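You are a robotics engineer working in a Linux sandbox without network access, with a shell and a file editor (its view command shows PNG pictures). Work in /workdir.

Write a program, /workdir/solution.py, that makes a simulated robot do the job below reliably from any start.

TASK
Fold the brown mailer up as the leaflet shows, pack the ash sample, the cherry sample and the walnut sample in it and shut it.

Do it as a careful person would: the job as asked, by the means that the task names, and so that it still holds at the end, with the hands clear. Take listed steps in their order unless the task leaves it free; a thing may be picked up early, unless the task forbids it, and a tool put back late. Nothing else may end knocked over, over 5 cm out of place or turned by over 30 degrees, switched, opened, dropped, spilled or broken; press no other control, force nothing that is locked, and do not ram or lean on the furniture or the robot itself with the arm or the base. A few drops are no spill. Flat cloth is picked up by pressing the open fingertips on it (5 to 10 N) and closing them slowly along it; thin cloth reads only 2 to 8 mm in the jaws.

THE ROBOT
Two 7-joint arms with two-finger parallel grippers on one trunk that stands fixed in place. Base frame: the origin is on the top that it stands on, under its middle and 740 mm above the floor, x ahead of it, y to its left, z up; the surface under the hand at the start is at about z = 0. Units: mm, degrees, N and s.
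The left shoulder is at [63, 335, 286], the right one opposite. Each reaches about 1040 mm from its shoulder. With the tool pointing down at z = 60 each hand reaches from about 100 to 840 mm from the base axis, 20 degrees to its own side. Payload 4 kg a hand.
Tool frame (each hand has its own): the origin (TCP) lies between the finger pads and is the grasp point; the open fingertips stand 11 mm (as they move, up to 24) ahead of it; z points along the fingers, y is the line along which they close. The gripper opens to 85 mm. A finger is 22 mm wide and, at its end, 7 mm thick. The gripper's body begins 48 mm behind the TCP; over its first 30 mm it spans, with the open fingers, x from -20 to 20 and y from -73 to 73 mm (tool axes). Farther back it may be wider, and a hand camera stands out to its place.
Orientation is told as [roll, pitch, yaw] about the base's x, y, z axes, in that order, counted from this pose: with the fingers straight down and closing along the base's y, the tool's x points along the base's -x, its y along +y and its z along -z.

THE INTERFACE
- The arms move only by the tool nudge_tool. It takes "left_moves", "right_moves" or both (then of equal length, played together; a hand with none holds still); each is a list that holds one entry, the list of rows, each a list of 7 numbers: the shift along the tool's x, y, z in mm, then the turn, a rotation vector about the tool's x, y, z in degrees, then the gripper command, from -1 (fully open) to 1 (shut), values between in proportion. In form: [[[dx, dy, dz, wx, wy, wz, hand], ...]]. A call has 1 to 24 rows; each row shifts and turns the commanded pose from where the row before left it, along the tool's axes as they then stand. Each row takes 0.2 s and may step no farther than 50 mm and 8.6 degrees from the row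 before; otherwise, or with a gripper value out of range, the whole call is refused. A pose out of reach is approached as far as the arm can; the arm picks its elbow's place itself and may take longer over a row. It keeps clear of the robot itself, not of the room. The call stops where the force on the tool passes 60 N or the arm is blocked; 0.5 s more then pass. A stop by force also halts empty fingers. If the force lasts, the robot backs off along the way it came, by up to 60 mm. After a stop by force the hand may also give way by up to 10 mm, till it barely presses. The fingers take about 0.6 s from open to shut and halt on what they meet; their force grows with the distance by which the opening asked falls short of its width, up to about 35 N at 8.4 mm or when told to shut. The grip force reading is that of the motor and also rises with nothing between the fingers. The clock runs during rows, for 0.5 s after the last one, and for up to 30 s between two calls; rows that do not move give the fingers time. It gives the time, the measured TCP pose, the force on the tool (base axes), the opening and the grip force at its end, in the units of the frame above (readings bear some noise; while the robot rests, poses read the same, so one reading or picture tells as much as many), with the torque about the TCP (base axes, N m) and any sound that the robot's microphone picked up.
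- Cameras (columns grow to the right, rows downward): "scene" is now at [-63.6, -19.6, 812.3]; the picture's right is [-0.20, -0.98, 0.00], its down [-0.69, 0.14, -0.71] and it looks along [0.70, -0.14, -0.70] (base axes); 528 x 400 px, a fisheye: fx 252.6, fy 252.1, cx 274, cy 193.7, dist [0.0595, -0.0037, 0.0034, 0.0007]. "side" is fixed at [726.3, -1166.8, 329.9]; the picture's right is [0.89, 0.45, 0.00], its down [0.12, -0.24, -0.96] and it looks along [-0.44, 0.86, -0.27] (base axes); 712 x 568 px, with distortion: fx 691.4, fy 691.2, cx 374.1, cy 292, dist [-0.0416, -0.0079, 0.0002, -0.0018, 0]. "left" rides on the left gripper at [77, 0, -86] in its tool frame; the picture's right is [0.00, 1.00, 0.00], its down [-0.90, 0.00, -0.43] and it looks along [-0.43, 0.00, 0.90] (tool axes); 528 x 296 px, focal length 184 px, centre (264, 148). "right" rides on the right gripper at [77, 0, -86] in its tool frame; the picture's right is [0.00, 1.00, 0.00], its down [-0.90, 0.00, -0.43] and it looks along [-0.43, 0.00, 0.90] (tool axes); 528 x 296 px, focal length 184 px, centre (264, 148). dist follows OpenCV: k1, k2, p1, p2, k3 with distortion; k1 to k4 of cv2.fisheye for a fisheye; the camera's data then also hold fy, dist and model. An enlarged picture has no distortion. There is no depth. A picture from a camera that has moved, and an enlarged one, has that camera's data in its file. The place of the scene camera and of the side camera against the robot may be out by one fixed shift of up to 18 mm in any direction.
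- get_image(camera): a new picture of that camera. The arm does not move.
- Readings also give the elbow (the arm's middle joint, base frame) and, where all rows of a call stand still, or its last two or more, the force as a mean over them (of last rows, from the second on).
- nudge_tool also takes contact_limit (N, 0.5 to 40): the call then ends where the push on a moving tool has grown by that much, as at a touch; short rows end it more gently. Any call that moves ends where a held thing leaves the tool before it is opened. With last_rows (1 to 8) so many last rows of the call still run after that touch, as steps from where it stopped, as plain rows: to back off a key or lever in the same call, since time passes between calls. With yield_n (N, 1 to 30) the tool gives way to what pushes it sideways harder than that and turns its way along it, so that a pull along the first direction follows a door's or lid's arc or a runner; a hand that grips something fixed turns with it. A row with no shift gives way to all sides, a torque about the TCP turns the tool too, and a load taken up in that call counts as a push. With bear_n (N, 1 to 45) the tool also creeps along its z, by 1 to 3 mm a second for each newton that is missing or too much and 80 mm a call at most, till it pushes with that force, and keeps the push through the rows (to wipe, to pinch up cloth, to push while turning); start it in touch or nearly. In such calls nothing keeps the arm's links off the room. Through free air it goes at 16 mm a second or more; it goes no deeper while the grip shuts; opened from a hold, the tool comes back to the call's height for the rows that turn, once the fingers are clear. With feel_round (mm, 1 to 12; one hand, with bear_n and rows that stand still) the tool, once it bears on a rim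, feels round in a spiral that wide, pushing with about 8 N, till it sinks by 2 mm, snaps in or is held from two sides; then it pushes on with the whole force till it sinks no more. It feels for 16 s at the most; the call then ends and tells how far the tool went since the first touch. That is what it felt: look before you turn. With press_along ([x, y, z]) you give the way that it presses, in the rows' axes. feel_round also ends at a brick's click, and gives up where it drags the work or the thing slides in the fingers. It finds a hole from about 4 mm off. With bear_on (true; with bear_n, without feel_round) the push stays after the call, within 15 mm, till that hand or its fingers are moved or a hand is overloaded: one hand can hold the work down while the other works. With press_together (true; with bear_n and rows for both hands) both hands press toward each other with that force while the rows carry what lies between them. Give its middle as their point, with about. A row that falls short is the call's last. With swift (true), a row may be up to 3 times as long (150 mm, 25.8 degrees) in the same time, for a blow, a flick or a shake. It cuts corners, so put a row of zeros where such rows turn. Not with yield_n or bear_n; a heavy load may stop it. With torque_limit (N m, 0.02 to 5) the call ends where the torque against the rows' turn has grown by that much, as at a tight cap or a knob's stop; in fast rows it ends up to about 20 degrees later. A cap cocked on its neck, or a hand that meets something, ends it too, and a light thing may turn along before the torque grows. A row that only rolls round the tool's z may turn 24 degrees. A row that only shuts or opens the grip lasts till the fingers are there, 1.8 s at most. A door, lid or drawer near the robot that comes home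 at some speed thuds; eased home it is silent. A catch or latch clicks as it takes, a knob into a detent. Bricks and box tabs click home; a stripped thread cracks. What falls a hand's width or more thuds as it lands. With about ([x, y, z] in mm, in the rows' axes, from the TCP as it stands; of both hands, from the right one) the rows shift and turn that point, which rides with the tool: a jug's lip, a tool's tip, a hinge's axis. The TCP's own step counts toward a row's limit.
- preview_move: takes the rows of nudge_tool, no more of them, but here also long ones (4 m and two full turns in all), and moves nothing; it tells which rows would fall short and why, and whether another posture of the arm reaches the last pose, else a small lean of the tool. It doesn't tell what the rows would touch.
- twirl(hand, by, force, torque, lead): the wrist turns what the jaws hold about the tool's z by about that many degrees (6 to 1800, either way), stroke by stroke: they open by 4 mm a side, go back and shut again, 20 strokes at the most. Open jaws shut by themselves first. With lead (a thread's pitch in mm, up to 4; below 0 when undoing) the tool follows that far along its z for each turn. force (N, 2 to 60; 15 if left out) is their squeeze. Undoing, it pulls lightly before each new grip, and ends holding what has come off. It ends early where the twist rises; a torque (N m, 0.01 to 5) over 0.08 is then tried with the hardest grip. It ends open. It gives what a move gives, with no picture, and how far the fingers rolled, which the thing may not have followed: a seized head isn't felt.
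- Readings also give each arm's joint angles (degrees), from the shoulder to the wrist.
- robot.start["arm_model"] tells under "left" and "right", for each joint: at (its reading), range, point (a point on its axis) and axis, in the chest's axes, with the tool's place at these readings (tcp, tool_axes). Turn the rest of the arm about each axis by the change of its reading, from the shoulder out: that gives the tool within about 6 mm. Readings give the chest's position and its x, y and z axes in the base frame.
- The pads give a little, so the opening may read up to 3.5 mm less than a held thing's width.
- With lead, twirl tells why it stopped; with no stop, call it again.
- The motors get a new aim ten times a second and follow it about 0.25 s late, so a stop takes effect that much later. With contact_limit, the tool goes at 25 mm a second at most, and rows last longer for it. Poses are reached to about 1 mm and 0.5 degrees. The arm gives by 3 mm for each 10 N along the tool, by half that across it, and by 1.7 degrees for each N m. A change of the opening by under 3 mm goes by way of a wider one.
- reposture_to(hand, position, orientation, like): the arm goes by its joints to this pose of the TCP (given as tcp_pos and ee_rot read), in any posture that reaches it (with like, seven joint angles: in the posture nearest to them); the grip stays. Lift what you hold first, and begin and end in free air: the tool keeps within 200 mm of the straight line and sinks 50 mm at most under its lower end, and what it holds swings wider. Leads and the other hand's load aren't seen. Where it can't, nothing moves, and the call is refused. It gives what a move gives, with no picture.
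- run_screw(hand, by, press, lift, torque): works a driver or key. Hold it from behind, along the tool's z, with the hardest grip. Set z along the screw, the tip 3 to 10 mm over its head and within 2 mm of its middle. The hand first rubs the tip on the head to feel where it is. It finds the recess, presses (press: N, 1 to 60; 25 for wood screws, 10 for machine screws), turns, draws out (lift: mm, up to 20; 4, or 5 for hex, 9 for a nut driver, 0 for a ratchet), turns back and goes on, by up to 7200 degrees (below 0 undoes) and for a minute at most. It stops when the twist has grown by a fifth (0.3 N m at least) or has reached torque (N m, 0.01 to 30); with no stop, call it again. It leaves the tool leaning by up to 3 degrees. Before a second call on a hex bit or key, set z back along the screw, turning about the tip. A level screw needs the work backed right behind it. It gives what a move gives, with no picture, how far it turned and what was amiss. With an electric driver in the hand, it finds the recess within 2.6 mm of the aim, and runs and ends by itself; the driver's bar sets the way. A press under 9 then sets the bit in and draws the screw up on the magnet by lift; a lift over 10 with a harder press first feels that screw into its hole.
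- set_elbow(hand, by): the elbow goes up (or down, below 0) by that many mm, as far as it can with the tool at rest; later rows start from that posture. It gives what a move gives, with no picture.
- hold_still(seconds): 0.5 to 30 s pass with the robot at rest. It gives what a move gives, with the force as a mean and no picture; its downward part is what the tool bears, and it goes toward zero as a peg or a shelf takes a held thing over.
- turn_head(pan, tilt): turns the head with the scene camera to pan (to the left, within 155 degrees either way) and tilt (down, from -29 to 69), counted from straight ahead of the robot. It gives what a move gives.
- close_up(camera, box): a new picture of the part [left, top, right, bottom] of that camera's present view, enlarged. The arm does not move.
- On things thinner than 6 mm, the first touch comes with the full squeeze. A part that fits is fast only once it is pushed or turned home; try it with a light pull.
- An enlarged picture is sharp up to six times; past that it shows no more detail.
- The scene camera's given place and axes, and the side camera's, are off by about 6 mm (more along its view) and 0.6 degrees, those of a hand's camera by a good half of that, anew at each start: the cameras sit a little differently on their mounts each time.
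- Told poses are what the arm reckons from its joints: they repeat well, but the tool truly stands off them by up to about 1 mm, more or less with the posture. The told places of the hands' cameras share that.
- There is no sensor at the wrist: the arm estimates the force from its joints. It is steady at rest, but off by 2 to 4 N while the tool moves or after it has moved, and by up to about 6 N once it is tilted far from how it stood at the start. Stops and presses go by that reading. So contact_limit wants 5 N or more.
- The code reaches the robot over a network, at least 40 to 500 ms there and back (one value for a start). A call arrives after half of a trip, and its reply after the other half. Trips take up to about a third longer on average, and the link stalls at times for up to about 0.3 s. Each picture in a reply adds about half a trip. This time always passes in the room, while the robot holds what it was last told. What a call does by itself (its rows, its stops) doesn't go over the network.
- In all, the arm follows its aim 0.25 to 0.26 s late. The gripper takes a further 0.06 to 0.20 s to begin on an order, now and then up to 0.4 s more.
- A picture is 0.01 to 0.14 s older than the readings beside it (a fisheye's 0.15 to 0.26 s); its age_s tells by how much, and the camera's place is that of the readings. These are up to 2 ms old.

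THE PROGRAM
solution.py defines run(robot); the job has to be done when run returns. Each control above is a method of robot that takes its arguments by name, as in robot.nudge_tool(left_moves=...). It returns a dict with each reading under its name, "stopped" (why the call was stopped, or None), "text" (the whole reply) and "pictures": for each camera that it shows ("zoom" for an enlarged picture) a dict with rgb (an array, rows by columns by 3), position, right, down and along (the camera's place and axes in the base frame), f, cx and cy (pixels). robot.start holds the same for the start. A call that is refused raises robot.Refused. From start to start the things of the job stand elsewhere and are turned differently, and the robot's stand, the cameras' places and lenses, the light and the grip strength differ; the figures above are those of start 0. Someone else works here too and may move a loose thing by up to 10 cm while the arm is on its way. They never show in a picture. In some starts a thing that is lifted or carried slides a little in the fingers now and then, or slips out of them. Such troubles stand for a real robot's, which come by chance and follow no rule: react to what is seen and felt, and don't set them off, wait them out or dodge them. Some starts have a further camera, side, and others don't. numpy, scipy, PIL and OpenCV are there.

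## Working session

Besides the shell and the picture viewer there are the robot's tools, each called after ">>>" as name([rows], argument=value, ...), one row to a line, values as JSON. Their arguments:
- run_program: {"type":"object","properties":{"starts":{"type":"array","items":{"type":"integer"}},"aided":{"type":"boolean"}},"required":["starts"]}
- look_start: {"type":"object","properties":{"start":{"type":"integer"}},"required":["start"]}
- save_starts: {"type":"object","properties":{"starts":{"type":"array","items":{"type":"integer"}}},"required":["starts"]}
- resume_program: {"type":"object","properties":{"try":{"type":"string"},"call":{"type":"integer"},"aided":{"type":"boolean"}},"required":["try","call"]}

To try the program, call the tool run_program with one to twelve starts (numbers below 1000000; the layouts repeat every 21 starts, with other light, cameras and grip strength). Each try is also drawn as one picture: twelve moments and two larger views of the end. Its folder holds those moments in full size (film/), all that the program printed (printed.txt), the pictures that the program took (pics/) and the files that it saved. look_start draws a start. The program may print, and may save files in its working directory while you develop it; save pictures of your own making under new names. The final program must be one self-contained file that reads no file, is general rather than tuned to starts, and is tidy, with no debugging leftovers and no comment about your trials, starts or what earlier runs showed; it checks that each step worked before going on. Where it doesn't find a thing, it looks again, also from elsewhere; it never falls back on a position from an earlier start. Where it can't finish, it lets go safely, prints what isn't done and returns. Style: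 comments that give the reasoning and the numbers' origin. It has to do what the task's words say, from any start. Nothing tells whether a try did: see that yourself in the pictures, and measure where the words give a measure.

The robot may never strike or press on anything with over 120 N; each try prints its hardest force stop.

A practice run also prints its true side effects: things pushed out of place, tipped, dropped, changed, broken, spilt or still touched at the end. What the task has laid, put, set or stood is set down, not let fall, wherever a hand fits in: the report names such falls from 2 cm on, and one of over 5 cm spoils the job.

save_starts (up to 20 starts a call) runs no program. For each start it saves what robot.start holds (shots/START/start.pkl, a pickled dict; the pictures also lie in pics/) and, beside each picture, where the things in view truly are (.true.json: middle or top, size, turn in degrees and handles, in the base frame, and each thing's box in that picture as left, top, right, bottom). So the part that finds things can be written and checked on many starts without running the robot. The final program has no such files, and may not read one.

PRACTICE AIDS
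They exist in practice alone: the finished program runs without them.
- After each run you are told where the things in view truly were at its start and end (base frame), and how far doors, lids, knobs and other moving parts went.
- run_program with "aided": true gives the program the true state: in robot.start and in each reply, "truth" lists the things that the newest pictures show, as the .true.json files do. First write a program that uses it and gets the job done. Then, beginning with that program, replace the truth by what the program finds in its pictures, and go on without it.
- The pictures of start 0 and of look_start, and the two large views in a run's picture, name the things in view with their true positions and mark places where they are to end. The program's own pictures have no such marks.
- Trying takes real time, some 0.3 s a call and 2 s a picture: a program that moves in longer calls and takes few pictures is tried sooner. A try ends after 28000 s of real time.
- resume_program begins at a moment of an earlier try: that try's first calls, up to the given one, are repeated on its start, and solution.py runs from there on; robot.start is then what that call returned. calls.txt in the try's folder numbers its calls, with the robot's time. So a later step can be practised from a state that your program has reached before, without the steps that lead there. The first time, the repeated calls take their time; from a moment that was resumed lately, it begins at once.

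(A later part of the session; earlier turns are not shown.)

```bash
cd /workdir && cat dev/i_shut.py dev/y_stub.py dev/z_dev.py
```

```text
# ---------------------------------------------------------------- packing and shutting

def gripping(P, camera_side):
    """The pose that has the fingertips at P while they stand 48 apart, as upright as the reach allows."""
    R = reaching("right", P, camera_side)[1]
    return P - ahead(48) * R[:, 2], R


def lengthwise(sample, like=toward(-30)):
    return max((sample.U, -sample.U), key=lambda d: d @ like)


def grasp(rig, p, R):
    """Comes down the last 35 mm and shuts. True if a sample's width is then in the fingers."""
    rig.move({"right": [(p + 35 * UP, R, 61)]})
    if not rig.to("right", p, step=10, contact_limit=9):
        rig.grip("right", 0)
        rig.carrying = 43 < rig.width("right") < 51
    rig.say('gripped', ['right']) #dev
    if not rig.carrying:
        rig.to("right", rig.aim["right"][0], opening=61, rest=3)
    return rig.carrying


def put_down(rig, place, camera_side, depth, height):
    """Lowers the sample from that height till it touches, and lets go. Returns False, with the
    sample raised again, if it touches higher up than on another sample."""
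    p, R = gripping(place + (16 - depth) * UP, camera_side)
    rig.move({"right": [(p + height * UP, R)]}, step=30)
    rig.to("right", p - 2 * UP, step=10, contact_limit=8)
    rig.say('down', ['right']) #dev
    if rig.pose("right")[0][2] > p[2] + 22:
        rig.to("right", p + height * UP)
        return False
    rig.carrying = False
    rig.to("right", rig.aim["right"][0] + UP / 2, opening=53, rest=3)
    return True


def push_aside(rig, B, side, start, goal):
    R = rig.aim["right"][1]

    def tips(u, z):
        return tips_at(B(side * u, 5, z), R)

    rig.move({"right": [(rig.aim["right"][0] + 24 * UP, R), tips(start - 36, 32), tips(start - 36, 32), tips(start - 36, 12.5)]}, step=12)
    rig.move({"right": [tips(goal - 24 - 6.7, 12.5), tips(goal - 36, 14)]}, step=6)


def anchor(rig, hand, B, side):
    """Holds the box by pressing on the outer corner of a side wall's ridge, clear of the lid."""
    out = side * B.U
    R = tool(-B.V, out, 35)
    p = B(side * 104, -18, 72) - TIP * R[:, 2]
    rig.move({hand: [(p + 50 * out + 60 * UP, R, 0), (p - 12 * R[:, 2], R)]})
    rig.to(hand, p, step=4)
    rig.call("nudge_tool", **{hand + "_moves": [[[0, 0, 0, 0, 0, 0, 1]] * 4]},
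             bear_n=25, bear_on=True, press_along=(R.T @ -unit(UP + out / 5)).tolist())
    rig.busy.add(hand)
    rig.say('anchor', [hand]) #dev


def by_the_wall(B, side, opening):
    """The pose that pinches a side wall near the front, leant away from the lid."""
    R = tool(-B.V, -B.V, 17)
    return B(side * 99.4, -28, 44) - ahead(16) * R[:, 2], R, opening


def take_wall(rig, hand, B, side):
    p, R, w = by_the_wall(B, side, 40)
    rig.move({hand: [(p - 70 * R[:, 2], R, w), (p, R)]}, step=25)
    rig.grip(hand, 0)
    rig.busy.add(hand)
    rig.say('wall', [hand]) #dev


def leave_wall(rig, hand):
    rig.grip(hand, 34)
    rig.by(hand, -85 * rig.aim[hand][1][:, 2])
    rig.busy.discard(hand)


def lid_crease(B):
    return Crease(B(0, 67.5, 70.5), B.V)


def twist(rig, hand, at, path):
    """Pinches a flap and turns it through the path; `at` gives the pose for (depth, *a path's entry)."""
    rig.move({hand: [(*at(-45, *path[0]), 60), at(-10, *path[0]), at(30, *path[0])]}, step=30)
    rig.grip(hand, 0)
    rig.say('pinched', [hand]); rig.look('pinched', at=(0, 100, 130), half=200) #dev
    for a, b in zip(path, path[1:]):
        rig.move({hand: [at(30, *angles) for angles in np.linspace(a, b, 8)[1:]]}, step=20, rest=4)
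        rig.say('twisted', [hand]); rig.look('twisted', at=(0, 100, 130), half=200) #dev
    rig.grip(hand, 45)
    rig.move({hand: [at(-25, *path[-1])]})


def start_wing(rig, hand, B, side, lid):
    crease = lid_crease(B)
    rig.expect([('wing', side)]) #dev

    def at(depth, lid, bend):
        up, wing = crease.way(lid), side * B.U * cos(bend) + crease.way(lid + 90) * sin(bend)
        x, z = wing * cos(24) - up * sin(24), -up * cos(24) - wing * sin(24)
        return crease.point + side * 91.3 * B.U + 98 * up + 44 * wing + (depth - TIP) * z, np.column_stack([x, np.cross(z, x), z])

    twist(rig, hand, at, [(lid, 0), (min(lid, 56), 100), (min(lid, 56), 62)])


def wing(rig, hand, B, side, lid, share):
    holder = HANDS[hand == "left"]
    grip, axes = B.local(rig.aim[holder][0]), B.M.T @ rig.aim[holder][1]
    lk = lambda t: (rig.say(t), rig.look(t, at=(side * 60, 70, 130), half=170)) #dev
    rig.expect([('wing', side)]) #dev

    def frame(slant):
        yaw = B.yaw + side * share * (slant - 40)
        return Frame(B(side * 91.3, 67.5) - turn(UP, yaw) @ vec(side * 91.3, 67.5, 0), yaw)

    def at(lid, bend, slant):
        F = frame(slant)
        out, crease = side * F.U, lid_crease(F)
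        across = out * cos(slant) - F.V * sin(slant)
        way = out * sin(slant) + F.V * cos(slant)
        R = tool(way, way, 42)
        aside, forward = 45 * vec(cos(bend), sin(bend)) + 1.5 * vec(sin(bend), -cos(bend))
        opening = (forward + 1.5) / sin(slant)
        behind = crease.point + 70 * crease.way(lid) - 1.5 * crease.way(lid + 90) + (91.3 + aside - opening * cos(slant)) * out
        return behind + opening / 2 * across - R @ vec(-10, 0, ahead(opening)), R, opening

    def play(steps, **options):
        ways = {hand: [at(*step) for step in steps]}
        if share:
            ways[holder] = [(frame(step[2]).out(grip), frame(step[2]).M @ axes) for step in steps]
        rig.move(ways, **options)
        rig.expect(box=frame(steps[-1][2])) #dev

    first, out = at(lid - 14, 48, 40), side * B.U
    rig.move({hand: [(first[0] + 85 * out + 90 * UP, *first[1:]), (first[0] + 70 * out, *first[1:]), first]})
    lk('under') #dev
    rig.expect([('wing', side), 'lid', 'tuck']) #dev
    play([(a, 48, 40) for a in np.linspace(lid - 14, 90, 6)[1:]], step=16)
    lk('up') #dev
    rig.expect([('wing', side), 'lid'], angles={'lid': 5}) #dev
    roll = [(90, bend, slant) for bend, slant in ((65, 45), (78, 50), (90, 55), (105, 62), (120, 70), (137, 79), (153, 88))]
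    play(roll, step=10, swing=4)
    lk('rolled') #dev
    rig.call("hold_still", seconds=9)
    play(roll[-2:1:-1] + [(90, 72, 47), (70, 65, 45), (50, 55, 45)], step=14, swing=5)
    rig.expect(angles={'lid': -10, ('wing', side): 90}) #dev
    rig.by(hand, 90 * side * frame(45).U + 20 * UP)
    if share:
        rig.by(hand, 60 * UP)
    lk('free') #dev
    return frame(45)


def bend_tuck(rig, hand, B, lid, tuck):
    crease = lid_crease(B)
    rig.expect(['tuck', 'lid', ('wing', 1), ('wing', -1)]) #dev

    def at(depth, lid, tuck):
        return (crease.point - 15 * B.U + 119.6 * crease.way(lid) + (61 - depth + TIP) * crease.way(lid + tuck),
                tool(-B.U, -B.V, lid + tuck - 90))

    twist(rig, hand, at, [(lid, tuck), (30, 102), (55, 58)])
    rig.expect(angles={'tuck': 56}) #dev


def shut_lid(rig, hand, B, lid):
    crease = Crease(lid_crease(B).point - 15 * B.U, B.V)
    lk = lambda t: (rig.say(t, [hand]), rig.look(t, at=(0, 20, 100), half=170)) #dev
    rig.expect(['tuck', 'lid', ('wing', 1), ('wing', -1)]) #dev

    def behind(lid, radius):
        return crease.point + radius * crease.way(lid) - 1.5 * crease.way(lid + 90)

    def on_tuck(lid, tuck):
        return crease.point + 119.6 * crease.way(lid) + 44 * crease.way(lid + tuck) - 1.5 * crease.way(lid + tuck + 90)

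    def push(lid, tuck, opening=85):
        return pad_at(on_tuck(lid, tuck), -B.V, -B.U, 0, opening)

    def span(lid, front):
        across = behind(lid, 62) - front
        return pad_at(front, -B.V, -B.U, np.degrees(np.arctan2(across[2], across @ B.V)), np.linalg.norm(across))

    first = push(lid - 14, 53)
    rig.move({hand: [(rig.aim[hand][0] + 20 * UP, *first[1:]), (first[0] + 80 * UP, *first[1:]), first]})
    lk('behind') #dev
    rig.move({hand: [push(a, np.interp(a, (60, 120), (53, 64))) for a in np.linspace(lid - 14, 120, 8)[1:]]}, step=22)
    lk('forward') #dev
    rig.move({hand: [push(129, 76), push(136, 90, 80), span(142, on_tuck(142, 102))]}, step=7, swing=3)
    lk('curled') #dev
    rig.move({hand: [span(149, on_tuck(149, 104))]}, step=4, swing=3)
    lk('entering') #dev
    rig.move({hand: [span(157, on_tuck(157, 100))]}, step=4, swing=3)
    lk('entered') #dev
    rig.move({hand: [span(a, B(-15, -58, 77)) for a in (164, 170)]}, step=4, swing=3)
    lk('in') #dev
    rig.move({hand: [pad_at(behind(a, 62), B.V, -B.U, lean, 85) for a, lean in ((170, -4), (182, 2))]}, step=4, swing=3)
    lk('pressed') #dev
    rig.call("hold_still", seconds=9)
    rig.by(hand, 30 * UP, step=10)
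    rig.by(hand, 100 * UP)
    lk('shut') #dev


import pickle, os, time, sys
NAMES={'front':'front wall','back':'back wall','lid':'lid','tuck':'tuck flap'}
for _sd,_n in((1,'right'),(-1,'left')):
    for _a,_b in(('front ear','front ear'),('back ear','back ear'),('wing','lid wing'),('outer','outer wall'),('top','wall top'),('inner','inner wall')): NAMES[_a,_sd]=_n+' '+_b
def short(k): return k[:3] if isinstance(k,str) else '-+'[k[1]>0]+''.join(w[:2] for w in k[0].split())
def caller():
    f=sys._getframe(2); n=[]
    while f and len(n)<2:
        if f.f_code.co_name not in('look','fold','<lambda>','find_blank'): n.append(f.f_code.co_name)
        f=f.f_back
    return n[0]
class Spy(Eyes):
    k=0
    def dump(s,tag,**more):
        b=s.rig; s.k+=1
        pickle.dump(dict(pics=b.kept[:],truth=dict(b.truth),B=s.B and (s.B.c,s.B.yaw),angles=dict(s.angles),fixes=dict(s.fixes),table=vars(s.table),**more),open(f'v{s.k:03d}_{tag}.pkl','wb')); b.kept.clear()
    def tell(s,tag,B,changed=()):
        b=s.rig; t=b.truth.get('brown mailer'); o=f"{tag} #{b.ncall} t{b.now['clock']:.0f} q{s.report[0]:.2f}/{s.report[1]}"
        if B is None: return print(o,'LOST')
        o+=f' at {B.c@BACK:.0f} {B.c@ALONG:.0f} {B.yaw:.1f} '+' '.join(f'{short(k)}={s.angles[k]:.0f}' for k in changed)
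        if t:
            T=Frame(t['centre'],t['yaw']); d=T.local(B.c); o+=f' | err {d[0]:.1f} {d[1]:.1f} {wrap(B.yaw-T.yaw):.1f} '
            o+=' '.join(f"{short(k)}:{b.truth['brown mailer '+n]['now']:.0f}" for k,n in NAMES.items() if 'brown mailer '+n in b.truth and 'brown mailer '+n in b.fresh and (k in changed or abs(b.truth['brown mailer '+n]['now']-s.angles.get(k,0))>4.5))
        b.B=B; print(o)
    def blank(s,guess=None):
        B=super().blank(guess); s.tell(caller(),B); s.dump('blank',guess=guess and (guess.c,guess.yaw)); return B
    def mailer(s,guess=None,changed=None):
        g=guess or s.B; before=dict(s.angles); B=super().mailer(guess,changed); s.tell(caller(),B,changed or ()); s.dump('mailer',guess=(g.c,g.yaw),changed=changed,before=before); return B
    def sample(s,n,reach):
        was=s.samples[n]; S=super().sample(n,reach); t=s.rig.truth.get(n+' sample')
        print('   sample',n,f'#{s.rig.ncall}',S and f'{S.c@BACK:.0f} {S.c@ALONG:.0f} {S.yaw:.0f} off {np.linalg.norm(S.c-was.c):.0f}',(S and t and 'err %.1f'%np.linalg.norm(S.c[:2]-t['centre'][:2])) or ''); s.dump('sample_'+n,was=was.c,reach=reach); return S
    def contents(s):
        c=super().contents(); print('   contents',{n:s.B.local(S.c)[:2].round().tolist()+[round((S.yaw-s.B.yaw)%180)] for n,S in c.items()},[s.B.local(s.rig.truth[n+' sample']['centre']).round().tolist() for n in c if n+' sample' in s.rig.truth]); s.dump('contents'); return c
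class Stub(Eyes):
    inside={}
    def true(s,n): t=s.rig.robot.tr[n]; return Frame(t['centre'],t['yaw'])
    def view(s,*a): return []
    def blank(s,guess=None): return s.mailer(guess or s.true('brown mailer'))
    def mailer(s,guess=None,changed=None):
        s.B=guess or s.B; s.rig.expect(box=s.B); s.angles={**s.angles,**(changed or {})}; s.rig.say(caller(),q=True); return s.B
    def seek(s,n): s.samples[n]=s.true(n+' sample'); return s.samples[n]
    def sample(s,n,reach): print('sample',n,round(s.samples[n].c@BACK),round(s.samples[n].c@ALONG)); return s.samples[n]
    def contents(s): return {n:Frame(s.B(u,5),s.B.yaw+90) for n,u in zip(WOODS,(54,-54,0))}
def main(b):
    b.look=lambda *a,**k:None
    if type(b.robot).__name__=='Mock':
        globals()['survey_table']=lambda v:Table(225,float(os.environ.get('END',955)))
        b.width=lambda h:48 if h=='right' and (b.carrying or sys._getframe(1).f_code.co_name=='grasp') else 9.3 if sys._getframe(1).f_code.co_name=='shift' else Rig.width(b,h)
        b.force=lambda h:vec(0,0,(37-b.aim[h][0][2])*(1.3 if h=='left' else 3))
        return do(b,Stub(b))
    e=Spy(b); do(b,e); print('table',vars(e.table),'fixes',{k:v.round(1).tolist() for k,v in e.fixes.items()})
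import os, traceback, builtins
from PIL import Image
def variant():
    for k in range(100):
        try: os.close(os.open(f'/tmp/var_{RUNID}_{k}',os.O_CREAT|os.O_EXCL)); return k
        except FileExistsError: pass
def print(*a):
    with open('log.txt','a') as f: f.write(' '.join(str(x) for x in a)+'\n')
def dproject(cam,P):
    d=np.asarray(P,float)-np.array(cam['position'])
    x=d@np.array(cam['right']); y=d@np.array(cam['down']); z=d@np.array(cam['along'])
    a,b=x/z,y/z
    if cam.get('model')=='fisheye':
        r=np.hypot(x,y)+1e-9; th=np.arctan2(r,z); k=cam['dist']
        td=th*(1+k[0]*th**2+k[1]*th**4+k[2]*th**6+k[3]*th**8)
        a,b=x/r*td,y/r*td
    return cam['cx']+cam['f']*a,cam['cy']+cam.get('fy',cam['f'])*b
class Dev(Rig):
    def __init__(s,robot):
        s.truth={}; s.n=0; s.cams={}; s.B=None; s.ncall=0
        super().__init__(robot); s.note(robot.start)
    def note(s,r):
        if r.get('truth'): s.fresh=[t['name'] for t in r['truth']]
        for t in (r.get('truth') or []): s.truth[t['name']]=t
    def call(s,control,**a):
        r=super().call(control,**a); s.note(r); s.ncall+=1
        if r.get('stopped') or 'out of reach' in r['text']: print('   STOP #%d'%s.ncall,control,r.get('stopped'),r['text'][max(0,r['text'].find('out of reach')-80):][:200].replace('\n',' ') if 'out of reach' in r['text'] else '')
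        for l in r['text'].split('\n'):
            if any(w in l.lower() for w in('click','thud','sound','crack','hear')): print('   SOUND',l[:150])
        return r
    kept=[]
    def keep(s,camera,p):
        if type(s.robot).__name__!='Mock': s.kept.append(dict(camera=camera,pic={k:v for k,v in p.items() if k!='rgb'},png=cv2.imencode('.png',p['rgb'])[1].tobytes(),now={k:v for k,v in s.now.items() if k not in('pictures','truth')}))
    def say(s,tag,hands=HANDS,q=False):
        f=lambda v:' '.join(f'{x:.1f}' for x in v)
        B=s.B or Frame((0,0),0)
        print(tag,f"#{s.ncall} t{s.now['clock']:.0f}",' | '.join(f"{h[0]} {f(B.local(s.pose(h)[0]))} F {f(s.force(h)@B.M)} w{s.width(h):.1f}"+(f" q{np.round(s.now[h+'_joint angles']).astype(int).tolist()}" if q else '') for h in hands))
    def save(s,c,tag):
        s.n+=1
        im=c['rgb'].copy(); cv2.putText(im,tag,(4,16),0,.55,(255,255,0),2)
        Image.fromarray(im).save(f's{s.n:02d}_{tag}.png')
        import pickle; pickle.dump(dict(cam={k:v for k,v in c.items() if k!='rgb'},poses={h:(*s.pose(h),s.width(h)) for h in HANDS},truth=dict(s.truth)),open(f's{s.n:02d}_{tag}.pkl','wb'))
    def pic(s,cam,tag=None):
        c=s.call('get_image',camera=cam)['pictures'][cam]
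        if tag: s.save(c,tag)
        return c
    def look(s,tag,at=(0,0,60),half=260,cam='side'):
        if cam not in s.cams: s.cams[cam]=s.robot.start.get('pictures',{}).get(cam) or s.pic(cam)
        c=s.cams[cam]; P=s.B(*at)
        u,v=dproject(c,P); k=c['f']*half/np.linalg.norm(P-c['position'])
        H,W=c['rgb'].shape[:2]
        box=[int(max(0,u-k)),int(max(0,v-k*H/W)),int(min(W,u+k)),int(min(H,v+k*H/W))]
        z=s.call('close_up',camera=cam,box=box)['pictures']['zoom']
        s.save(z,tag); s.angles(tag)
    def angles(s,tag=''):
        if 'brown mailer' not in s.truth: return
        ab=lambda n:''.join(w[0].upper() if w in('left','right') else w[:3] for w in n.split()[2:] if w not in('wall','flap'))
        m=s.truth['brown mailer']; d=s.B.local(vec(*m['centre']))
        print('  >',tag,' '.join(f"{ab(n)}={t['now']:.{int(getattr(s,'fine',0) and any(k in n for k in('top','inner','outer')))}f}"+('' if n in s.fresh else '?') for n,t in s.truth.items() if 'now' in t and abs(t['now'])>1.5),f"| box {d[0]:.0f} {d[1]:.0f} {d[2]:.0f} yaw {wrap(m['yaw']-s.B.yaw):.0f} tilt {m['tilt']}")
    def expect(s,skip=(),**a):
        if 'box' in a:
            s.B=a['box']
            if type(s.robot).__name__=='Mock': s.robot.setbox(a['box'])
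        elif type(s.robot).__name__=='Mock': s.robot.expect(skip,a)
    def truebox(s,expect=None):
        if expect is not None:
            s.B=expect
            if type(s.robot).__name__=='Mock': s.robot.setbox(expect)
            s.look('box')
        t=s.truth['brown mailer']; s.B=Frame(t['centre'],t['yaw']); return s.B
def run(robot):
    try: main(Dev(robot))
    except Exception: print(traceback.format_exc()[-900:])
np.set_printoptions(precision=1,suppress=True)
```

```bash
cd /workdir && cat dev/j_see.py
```

```text
# ---------------------------------------------------------------- seeing

# Colours are told against the grey table, which cancels a camera's cast and gain:
# log(red / green), log(green / blue) and log brightness, read off pictures of the things.
TINTS = {"table": (0, 0, 0), "card": (.19, .28, -.25), "ash": (.10, .20, .24), "cherry": (.61, .36, -.45),
         "walnut": (.36, .20, -.89), "floor": (.27, -.03, -.2), "black": (0, 0, -1.4)}
# Inside the box the light is dim and brown.
BOXED_TINTS = {"card": (.24, .33, -1), "ash": (.135, .245, -.45), "cherry": (.63, .375, -1),
               "walnut": (.35, .20, -1.2), "label": (.03, .05, -.3)}
WOODS = ("ash", "cherry", "walnut")
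TINT_SPREAD = vec(.06, .05, .35)    # shadows change the brightness, hardly the hue


def robot_spheres(rig):
    """(x, y, z, radius) of spheres that cover both arms, to know what they hide."""
    spheres = []
    for hand in HANDS:
        (p, R), y, tip = rig.pose(hand), rig.width(hand) / 2, ahead(np.clip(rig.width(hand), 0, 85))
        parts = [(0, side * far, z, r) for side in (1, -1) for far, z, r in
                 ((y + 5, tip - 8, 16), (y + 7, tip - 28, 17), (y + 20, tip - 50, 22), (y / 2 + 25, -65, 26))]
        parts += [(0, 0, z, 50) for z in range(-95, -300, -35)] + [(66, 0, -90, 32), (56, 0, -168, 48)]
        spheres += [(*p + R @ part[:3], part[3]) for part in parts]
        chain = [SHOULDER[hand] * [1, 1, 0], SHOULDER[hand], vec(*rig.now[hand + "_elbow"]), p - WRIST_TO_TCP * R[:, 2]]
        spheres += [(*c, 64) for a, b in zip(chain, chain[1:]) for c in np.linspace(a, b, 10)]
    return np.array(spheres)


class Table:
    """The free part of the table: from its front edge to the leaflet's foot, and along to its end."""
    front = -272    # the right arm's foot stands at this edge

    def __init__(self, leaflet=400, end=1100):    # ample, until they have been seen
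        self.leaflet, self.end = leaflet, end

    def holds(self, P):
        return (P @ BACK > self.front) & (P @ BACK < self.leaflet) & (P @ ALONG < self.end) & (P @ ALONG > 0)


def table_grid(back, along):
    return back[:, None, None] * BACK + along[None, :, None] * ALONG


def survey_table(views):
    """Finds the table's end where its grey stops (in doubt, the nearer place), and the leaflet's
    foot as the best long straight step up in brightness."""
    along = np.arange(600, 1100, 4.)
    grey = np.percentile(sum(view.evidence("table", table_grid(np.arange(-220, 0, 4.), along)) for view in views), 75, axis=0)
    end = along[np.cumsum((grey > 0) - 4. * (grey < 0)).argmax()]

    back, along, best = np.arange(140, 340, 2.), np.arange(140, 760, 6.), (0, 0)
    for slant in np.arange(-.15, .15, .01):
        grid, rise = table_grid(back, along) + slant * (along - 450)[:, None] * BACK, 0
        for view in views:
            pixels = view.pixels(grid)
            bright, plain = view.read(view.tint[..., 2], pixels), view.read(view.seen * (view.field("card") < 0), pixels) > .99
            rise = np.maximum(rise, np.clip(bright[4:] - bright[:-4], 0, .2) * plain[4:] * plain[:-4])
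        row = np.convolve(rise.mean(1), [1, 1, 1], "same").argmax()
        best = max(best, (rise[row].mean(), back[row + 2] - abs(slant) * 200))
    return Table(best[1] if best[0] > .07 else 400, end)


class View:
    """A picture without distortion. `fix` mends the camera's told place: a shift (mm) and a
    turn (degrees), both in the axes of its mount."""

    def __init__(self, picture, camera, mount, spheres, fixes, table):
        self.camera, self.mount, self.fixes = camera, mount, fixes
        self.told = vec(*picture["position"]), np.array([picture[k] for k in ("right", "down", "along")])
        self.f, self.middle = picture["f"], vec(picture["cx"] - .5, picture["cy"] - .5)
        logs = np.log(cv2.GaussianBlur(picture["rgb"].astype(np.float32), (0, 0), .7) + 4)
        self.size = logs.shape[1::-1]

        position, axes = self.place()
        pixels = np.dstack(np.meshgrid(*[np.arange(1.5, n, 4) for n in self.size]))
        rays = np.dstack([(pixels - self.middle) / self.f, np.ones(pixels.shape[:2])]) @ axes
        rays /= np.linalg.norm(rays, axis=2, keepdims=True)
        to = spheres[:, :3] - position
        beyond = (to ** 2).sum(1) - spheres[:, 3] ** 2
        seen = ~(rays @ to[beyond > 0].T > np.sqrt(beyond[beyond > 0])).any(2)
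        self.seen = cv2.resize(seen.astype(np.float32), self.size, interpolation=cv2.INTER_NEAREST)

        # Of all that shows where the table must be, the table is the least warm in hue.
        ground = position - rays * position[2] / np.minimum(rays[..., 2:], -.01)
        self.over_table = cv2.resize(table.holds(ground).astype(np.float32), self.size)
        near = cv2.resize(logs, seen.shape[::-1], interpolation=cv2.INTER_AREA)
        near = near[seen & table.holds(ground) & (ground @ BACK < 230) & (near.mean(2) > np.median(near) - .6)]
        self.usable = len(near) > 100
        if self.usable:
            warmth = near[:, 0] - near[:, 2]
            logs -= np.median(near[warmth < np.percentile(warmth, 8) + .14], axis=0)
        self.tint = np.dstack([logs[..., 0] - logs[..., 1], logs[..., 1] - logs[..., 2], logs.mean(2)])
        self.tints, self.fields = TINTS, {}

    def place(self, fix=None):
        fix = self.fixes[self.camera] if fix is None else fix
        return self.told[0] + self.mount @ fix[:3], self.told[1] @ Rotation.from_rotvec(self.mount @ fix[3:], degrees=True).as_matrix().T

    def pixels(self, P, fix=None):
        position, axes = self.place(fix)
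        d = (P - position) @ axes.T
        return self.middle + self.f * d[..., :2] / np.maximum(d[..., 2:], 5)

    def field(self, stuff):
        """From -1 to 1: how much each pixel looks like that stuff."""
        if stuff not in self.fields:
            if stuff == "card":    # yellowness alone: it holds in shadow, and the pink floor has none
                share = np.clip((.3 * self.tint[..., 0] + self.tint[..., 1]) / .3, 0, 1)
            else:
                odds = {k: np.exp(-np.linalg.norm((self.tint - tint) / TINT_SPREAD, axis=2)) for k, tint in self.tints.items()}
                share = odds[stuff] / sum(odds.values())
            if stuff in WOODS:
                share = cv2.morphologyEx(share, cv2.MORPH_OPEN, np.ones((3, 3)))
                filled = np.zeros(share.shape, np.uint8)    # the white label is part of the sample
                for blob in cv2.findContours((share > .5).astype(np.uint8), cv2.RETR_EXTERNAL, cv2.CHAIN_APPROX_SIMPLE)[0]:
                    hull = cv2.convexHull(blob)
                    if cv2.contourArea(blob) > .45 * cv2.contourArea(hull):
                        cv2.fillConvexPoly(filled, hull, 1)
                share = np.maximum(share, cv2.blur(filled.astype(np.float32), (3, 3)))
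            self.fields[stuff] = (2 * share - 1).astype(np.float32)
        return self.fields[stuff]

    def read(self, image, pixels):
        return cv2.remap(image, pixels.astype(np.float32), None, cv2.INTER_LINEAR, borderValue=0)

    def trusted(self, stuff):
        """The field, but 0 behind the arms. Off the table there is other card and wood
        (pallets, the leaflet's pictures), so there it only tells where the stuff is not."""
        return np.minimum(self.field(stuff), self.over_table) * self.seen

    def evidence(self, stuff, P):
        return self.read(self.trusted(stuff), self.pixels(P))


def silhouette(slabs, to_pixels, size):
    """A slab is (R, t, the outline of its middle plane, half its thickness)."""
    mask = np.zeros(size[::-1], np.uint8)
    for R, t, outline, half in slabs:
        for z in (-half, 0, half):
            corners = np.clip(to_pixels(t + (outline + z * UP) @ R.T), -2000, 2000)
            cv2.fillPoly(mask, [np.round(corners * 8).astype(np.int32)], 1, shift=3)
    return mask


def search(views, stuff, shape, middle, reach, yaws, size, z, grid):
    """The frame within reach at which the shape best fills the stuff, seen from above on the
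    plane z, and the share of the evidence that agrees. `size` bounds the shape's radius."""
    n, m = int(size / grid) + 4, int(reach / grid)
    steps = grid * np.arange(-n - m, n + m + 1)
    P = np.dstack([*np.meshgrid(middle[0] + steps, middle[1] + steps), np.full((len(steps),) * 2, z)])
    maps, best = [view.evidence(stuff, P) for view in views], (-np.inf, Frame(middle, 0), 0)
    for yaw in yaws if views else ():
        slabs, score, forms = shape(Frame(middle, yaw)), 0, []
        for view, evidence in zip(views, maps):
            C = view.place()[0]
            mask = silhouette(slabs, lambda Q: n + (C + (Q - C) * (z - C[2]) / np.minimum(Q[:, 2:] - C[2], -20) - middle)[:, :2] / grid, (2 * n + 1,) * 2)
            forms.append(2 * mask.astype(np.float32) - cv2.dilate(mask, np.ones((7, 7))))    # with a rim that counts against
            score = score + cv2.matchTemplate(evidence, forms[-1], cv2.TM_CCORR)
        j, i = np.unravel_index(score.argmax(), score.shape)
        if score[j, i] > best[0]:
            most = sum((abs(form) * (evidence[j:j + 2 * n + 1, i:i + 2 * n + 1] != 0)).sum() for form, evidence in zip(forms, maps))
            best = score[j, i], Frame(middle[:2] + grid * vec(i - m, j - m), yaw), score[j, i] / max(most, abs(forms[0]).sum() / 3)
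    return best[1:]


def rim(slabs):
    """Points along all the slabs' edges: (slab, point, the edge's outward normal) in the slab's own axes."""
    parts = []
    for k, (_, _, outline, _) in enumerate(slabs):
        ahead_of = np.roll(outline, -1, 0)
        sense = np.sign(np.cross(outline, ahead_of)[:, 2].sum())
        for a, b in zip(outline, ahead_of):
            count = int(np.linalg.norm(b - a) / 7)
            parts += [(k, *a + (b - a) * (i + .5) / count, *sense * unit(np.cross(b - a, UP))) for i in range(count)]
    parts = np.array(parts)
    return parts[:, 0].astype(int), parts[:, 1:4], parts[:, 4:]


def edges(view, stuff, slabs, which, points, normals, span):
    """Finds where the stuff ends, up to `span` mm from the model's outline in that view.
    Returns the model's points (slab, local place), the pixels found, their normals and mm a pixel."""
    R, t, half = (np.array([slab[k] for slab in slabs])[which] for k in (0, 1, 3))

    def world(local):
        return t + np.einsum("nij,nj->ni", R, local)

    eye = np.einsum("nji,nj->ni", R, view.place()[0] - world(points))
    # Where the cut edge faces the camera, the outline runs along the slab's far face.
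    points = points - (half * np.sign(eye[:, 2]) * np.sign((eye * normals).sum(1)))[:, None] * UP
    at = view.pixels(world(points))
    along, out = (view.pixels(world(points + d)) - at for d in (np.cross(UP, normals), normals))
    across = along[:, ::-1] * [1, -1] / (np.linalg.norm(along, axis=1, keepdims=True) + 1e-9)
    across *= np.sign((across * out).sum(1))[:, None]
    scale = np.linalg.norm(eye, axis=1) / view.f
    steps = np.linspace(-1, 1, 41)[None] * (span / scale + 2.5)[:, None]
    lines = at[:, None] + steps[..., None] * across[:, None]
    inside = view.read(silhouette(slabs, view.pixels, view.size).astype(np.float32), lines)
    keep = (view.read(view.seen, lines).min(1) > .99) & ((inside * (steps > 1.8)).max(1) < .5)
    fall = sum(sign * view.read(view.field(stuff), lines - sign * 1.3 * across[:, None]) for sign in (1, -1))
    peak = (fall * np.exp(-np.linspace(-.7, .7, 41) ** 2)).argmax(1)
    rows = np.arange(len(peak))
    mass = np.clip(fall - .5 * fall[rows, peak, None], 0, None) * (abs(steps - steps[rows, peak, None]) < 2.5) + 1e-9
    offset = (mass * steps).sum(1) / mass.sum(1)
    found = keep & (fall[rows, peak] > .6) & (peak % 40 > 0)
    return (which[found], points[found], (at + offset[:, None] * across)[found], across[found], scale[found]), keep.sum()


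def fit(views, stuff, shape, start, weight, spans, fixes=lambda x, view: None):
    """Least squares of the model's outline on the edges seen. `shape` makes slabs of the numbers,
    which are believed to be `start` with the information matrix `weight`.
    Returns them, their covariance, and the share and count of outline points that agree."""
    x, outline = start.copy(), rim(shape(start))
    if not views:
        return x, np.linalg.inv(weight), 0, 0
    for span in spans:
        for view in views:
            if fixes(x, view) is not None:
                view.fixes[view.camera] = fixes(x, view)
        matches, expected = zip(*[edges(view, stuff, shape(x), *outline, span) for view in views])
        # A pixel's third, and a millimetre for the model. Neighbours err alike: 1 in 6 counts.
        noise = np.concatenate([np.hypot(m[4] / 3, 1) for m in matches])

        def misses(x):
            R, t = (np.array([slab[k] for slab in shape(x)]) for k in (0, 1))
            return np.concatenate([((view.pixels(t[k] + np.einsum("nij,nj->ni", R[k], local), fixes(x, view)) - pixels) * across).sum(1) * scale
                                   for view, (k, local, pixels, across, scale) in zip(views, matches)]) / noise

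        miss = misses(x)
        slope = [(misses(x + .05 * step) - miss) / .05 for step in np.eye(len(x))]
        # Blur makes the stuff look a little larger or smaller all round: one more unknown a view.
        owner, scale = np.repeat(range(len(views)), [len(m[0]) for m in matches]), np.concatenate([m[4] for m in matches])
        slope = np.column_stack(slope + [(owner == k) * scale / noise for k in range(len(views))])
        prior, pull = block_diag(weight, np.eye(len(views)) / .7 ** 2), np.r_[weight @ (start - x), np.zeros(len(views))]
        change = np.zeros(len(prior))
        for width in np.geomspace(span, 1 + span / 6, 5):
            trusted = slope.T / (1 + ((miss + slope @ change) / width) ** 2) ** 2 / 6
            covariance = np.linalg.inv(prior + trusted @ slope)
            change = covariance @ (pull - trusted @ miss)
        x = x + change[:len(x)]
    agree = (abs(miss + slope @ change) < 2).sum()
    return x, covariance[:len(x), :len(x)], agree / max(sum(expected), 1), agree


def mailer_slabs(frame, angles):
    return [(R, t, PANELS[name][3], 1.5) for name, (R, t) in folded(frame, angles).items()]


SAMPLE = vec((45, 24, 8), (-45, 24, 8), (-45, -24, 8), (45, -24, 8))    # 90 by 48 by 16


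def sample_slabs(frame, floor=0):
    return [(frame.M, frame.c + floor * UP, SAMPLE, 8)]


def corners(slabs):
    return np.vstack([t + outline @ R.T for R, t, outline, _ in slabs])


def agreement(views, stuff, slabs):
    """How much of the stuff the slabs cover, less what else they cover, in square mm."""
    total, middle = 0, corners(slabs[:1]).mean(0)
    for view in views:
        covered = (silhouette(slabs, view.pixels, view.size) * view.trusted(stuff)).sum()
        total += covered * (np.linalg.norm(view.place()[0] - middle) / view.f) ** 2
    return total


def locate(views, name, middle, reach, floor=0, grid=2):
    """A sample that lies flat at that height within reach of the middle, or None. Its wood tells
    which it is; against the table, its whole outline then tells exactly where."""
    S, sure = search(views, name, lambda F: sample_slabs(F, floor), middle, reach, range(0, 180, 6), 55, floor + 16, grid)
    x, _, share, _ = fit(views, name if floor else "card", lambda x: sample_slabs(Frame(x, x[2]), floor),
                         np.r_[S.c[:2], S.yaw], np.diag(vec(6, 6, 10) ** -2), (7, 4, 2.5))
    print('    locate', name, 'sure %.2f share %.2f' % (sure, share)) #dev
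    return (Frame(x, x[2]) if share > .5 else S) if sure > .45 else None


CAMERAS = ("scene", *HANDS)
SIDE = ("outer", "top", "inner")


class Eyes:
    """What is known of the mailer, the samples, the table and the cameras themselves."""

    def __init__(self, rig):
        self.rig, self.B, self.angles, self.samples, self.table = rig, None, {}, {}, Table()
        # The cameras' mends, and their information matrix: the errors that the interface gives.
        self.fixes = {camera: np.zeros(6) for camera in CAMERAS}
        self.known = np.diag(np.repeat([12, .7, 3.5, .4, 3.5, .4], 3) ** -2.)
        rig.call("turn_head", pan=-38, tilt=55)
        self.lenses = {"scene": rig.call("get_image", camera="scene")["pictures"]["scene"],
                       **{hand: rig.robot.start["pictures"][hand] for hand in HANDS}}
        self.homes = {camera: self.mount(camera) for camera in CAMERAS}

    def mount(self, camera):
        return self.rig.pose(camera) if camera in HANDS else (np.zeros(3), np.eye(3))

    def window(self, camera, points):
        """The part of the camera's picture that holds the points."""
        lens, (p0, R0), (p, R) = self.lenses[camera], self.homes[camera], self.mount(camera)
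        d = (p0 + (points - p) @ R @ R0.T - lens["position"]) @ np.array([lens[k] for k in ("right", "down", "along")]).T
        slope, size = d[:, :2] / np.maximum(d[:, 2:], 1), np.array(lens["rgb"].shape[1::-1])
        if lens.get("model") == "fisheye":
            r = np.linalg.norm(slope, axis=1, keepdims=True)
            slope *= np.arctan(r) * (1 + lens["dist"][0] * np.arctan(r) ** 2) / r
        pixels = np.clip(vec(lens["cx"], lens["cy"]) + lens["f"] * slope, 0, size)
        low, high = np.floor(pixels.min(0)), np.ceil(pixels.max(0))
        return [int(n) for n in (*low, *high)] if (high - low).min() > 24 else None

    def view(self, camera, points=None, margin=0):
        """A list of one picture, enlarged to the points and a margin round them if they are given;
        it is empty if that camera cannot show them."""
        if points is None:
            picture = self.rig.call("get_image", camera=camera)["pictures"][camera]
        else:
            box = self.window(camera, np.vstack([points + margin * toward(a) for a in range(0, 360, 45)]))
            if box is None:
                return []
            picture = self.rig.call("close_up", camera=camera, box=box)["pictures"]["zoom"]
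        self.rig.keep(camera, picture) #dev
        view = View(picture, camera, self.mount(camera)[1], robot_spheres(self.rig), self.fixes, self.table)
        return [view] if view.usable else []

    def views(self, points, margin):
        return self.view("scene", points, margin) + self.view("left") + self.view("right")

    def blank(self, guess=None):
        """Finds the flat blank. Being large and well known, it also tells how the cameras truly sit."""
        def shape(F):
            return mailer_slabs(F, {})

        views = self.views(corners(shape(guess)), 45) if guess else self.views(st(0, 440)[None], 450)
        fixes = np.array([self.fixes[camera] for camera in CAMERAS])
        start, shifted = guess, fixes.copy()
        if guess is None:
            start, _ = search(views, "card", shape, st(0, 440), 250, range(0, 360, 5), 340, 3, 6)
            if self.B is None and len(views) == 3:    # the scene camera may be 3 cm out at first
                by_scene, start = (search(some, "card", shape, start.c, 40, start.yaw + np.arange(-6, 7, 2), 340, 3, 4)[0]
                                   for some in (views[:1], views[1:]))
                shifted[0, :3] += start.c - by_scene.c
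        x, covariance, share, count = fit(views, "card", lambda x: shape(Frame(x, x[2])), np.r_[start.c[:2], start.yaw, shifted.ravel()],
                                          block_diag(np.eye(3) / 20 ** 2, self.known), (14, 8, 4, 3),
                                          lambda x, view: x[3:].reshape(3, 6)[CAMERAS.index(view.camera)])
        self.report = share, count, np.sqrt(np.diag(covariance)[:3]) #dev
        if share < .65 or count < 100:    # a true fit has nine tenths of some 300 points
            self.fixes.update(zip(CAMERAS, fixes))
            return self.blank() if guess else None
        self.fixes.update(zip(CAMERAS, x[3:].reshape(3, 6)))
        self.B, self.known = Frame(x, x[2]), np.linalg.inv(covariance[3:, 3:])
        return self.B

    def settle(self, views, B, angles, changed):
        """Fits the mailer's place and the angles of its free panels; returns the agreement too."""
        locked = any(name[0] == "top" and angle > 60 for name, angle in angles.items())
        held = ("front", "back") if locked else ()
        loose = [name for name, angle in angles.items()
                 if name not in held and name[0] not in SIDE and not (name[0].endswith("ear") and angle > 45)]
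        spread = np.r_[8, 8, 4, [8 if name in changed else 2.5 for name in loose]]

        def parts(x):
            return Frame(x, x[2]), {**angles, **dict(zip(loose, x[3:]))}

        x, covariance, share, count = fit(views, "card", lambda x: mailer_slabs(*parts(x)), np.r_[B.c[:2], B.yaw, [angles[name] for name in loose]],
                                 np.diag(spread ** -2.), (14, 12, 7, 4, 3))
        self.report = share, count, np.sqrt(np.diag(covariance)[:3]) #dev
        return share * (count > 60), *parts(x)

    def mailer(self, guess=None, changed=None):
        """Finds the mailer near the guess, or None. `changed` holds the angles that the last step
        should have left; self.angles then tells those that it did leave."""
        guess, changed, before = guess or self.B, changed or {}, self.angles
        hoped = {**before, **changed}
        points = corners(mailer_slabs(guess, hoped) + mailer_slabs(guess, before))
        views = self.views(points, 45)
        share, B, _ = self.settle(views, guess, hoped, {})
        if share < .6:    # it has been moved, or the step went wrong
            views = self.view("scene", points, 150) + views
            far = [view for view in views if view.place()[0][2] > 280]
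            starts = [(F, angles) for angles in (hoped, before) for F in
                      (guess, search(far, "card", lambda F: mailer_slabs(F, angles), guess.c, 130, guess.yaw + np.arange(-40, 41, 4), 400, 40, 5)[0])]
            B = max((self.settle(views, F, angles, {}) for F, angles in starts), key=lambda result: result[0])[1]
        # How far did the step get, as a whole and then panel by panel? A panel that the outline
        # does not show counts as done: 600 square mm, a sixth of an ear, must speak against it.
        angles = hoped
        for names in [changed] + [[name] for name in changed]:
            options = {k: {**angles, **{name: before.get(name, 0) * (1 - k) + changed[name] * k for name in names}}
                       for k in np.arange(0, 1.25, .1)}
            angles = options[max(options, key=lambda k: agreement(views, "card", mailer_slabs(B, options[k])) - 600 * abs(1 - k) ** .5)]
        share, B, angles = self.settle(views, B, angles, changed)
        if share < .5:
            return None
        self.B, self.angles = B, angles
        return B

    def sample(self, name, reach):
        """Looks closely for a sample near where it was last seen."""
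        middle = self.samples[name].c
        S = locate(self.view("right", middle[None], reach + 50), name, middle, reach)
        self.samples[name] = S or self.samples[name]
        return S

    def seek(self, name):
        """Looks for a sample all over the table, then closely at the likeliest place."""
        views = self.view("right") + self.view("scene", st(0, 600)[None], 300)
        self.samples[name], _ = search(views, name, sample_slabs, st(0, 600), 380, range(0, 180, 15), 55, 16, 5)
        return self.sample(name, 30)

    def contents(self):
        """{name: place} of the samples that lie in the open box, seen from above it."""
        opening = self.B.out([(u, v, 70) for u, v in ((-93, -63), (93, -63), (93, 63), (-93, 63))])
        views = self.view("right", opening, 25)
        for view in views:
            view.tints, view.tint = BOXED_TINTS, cv2.GaussianBlur(view.tint, (0, 0), 1.5)
            view.over_table = cv2.fillConvexPoly(np.zeros_like(view.seen), view.pixels(opening).astype(np.int32), 1)
        return {name: S for name in WOODS if (S := locate(views, name, self.B.c, 80, 3))}
```

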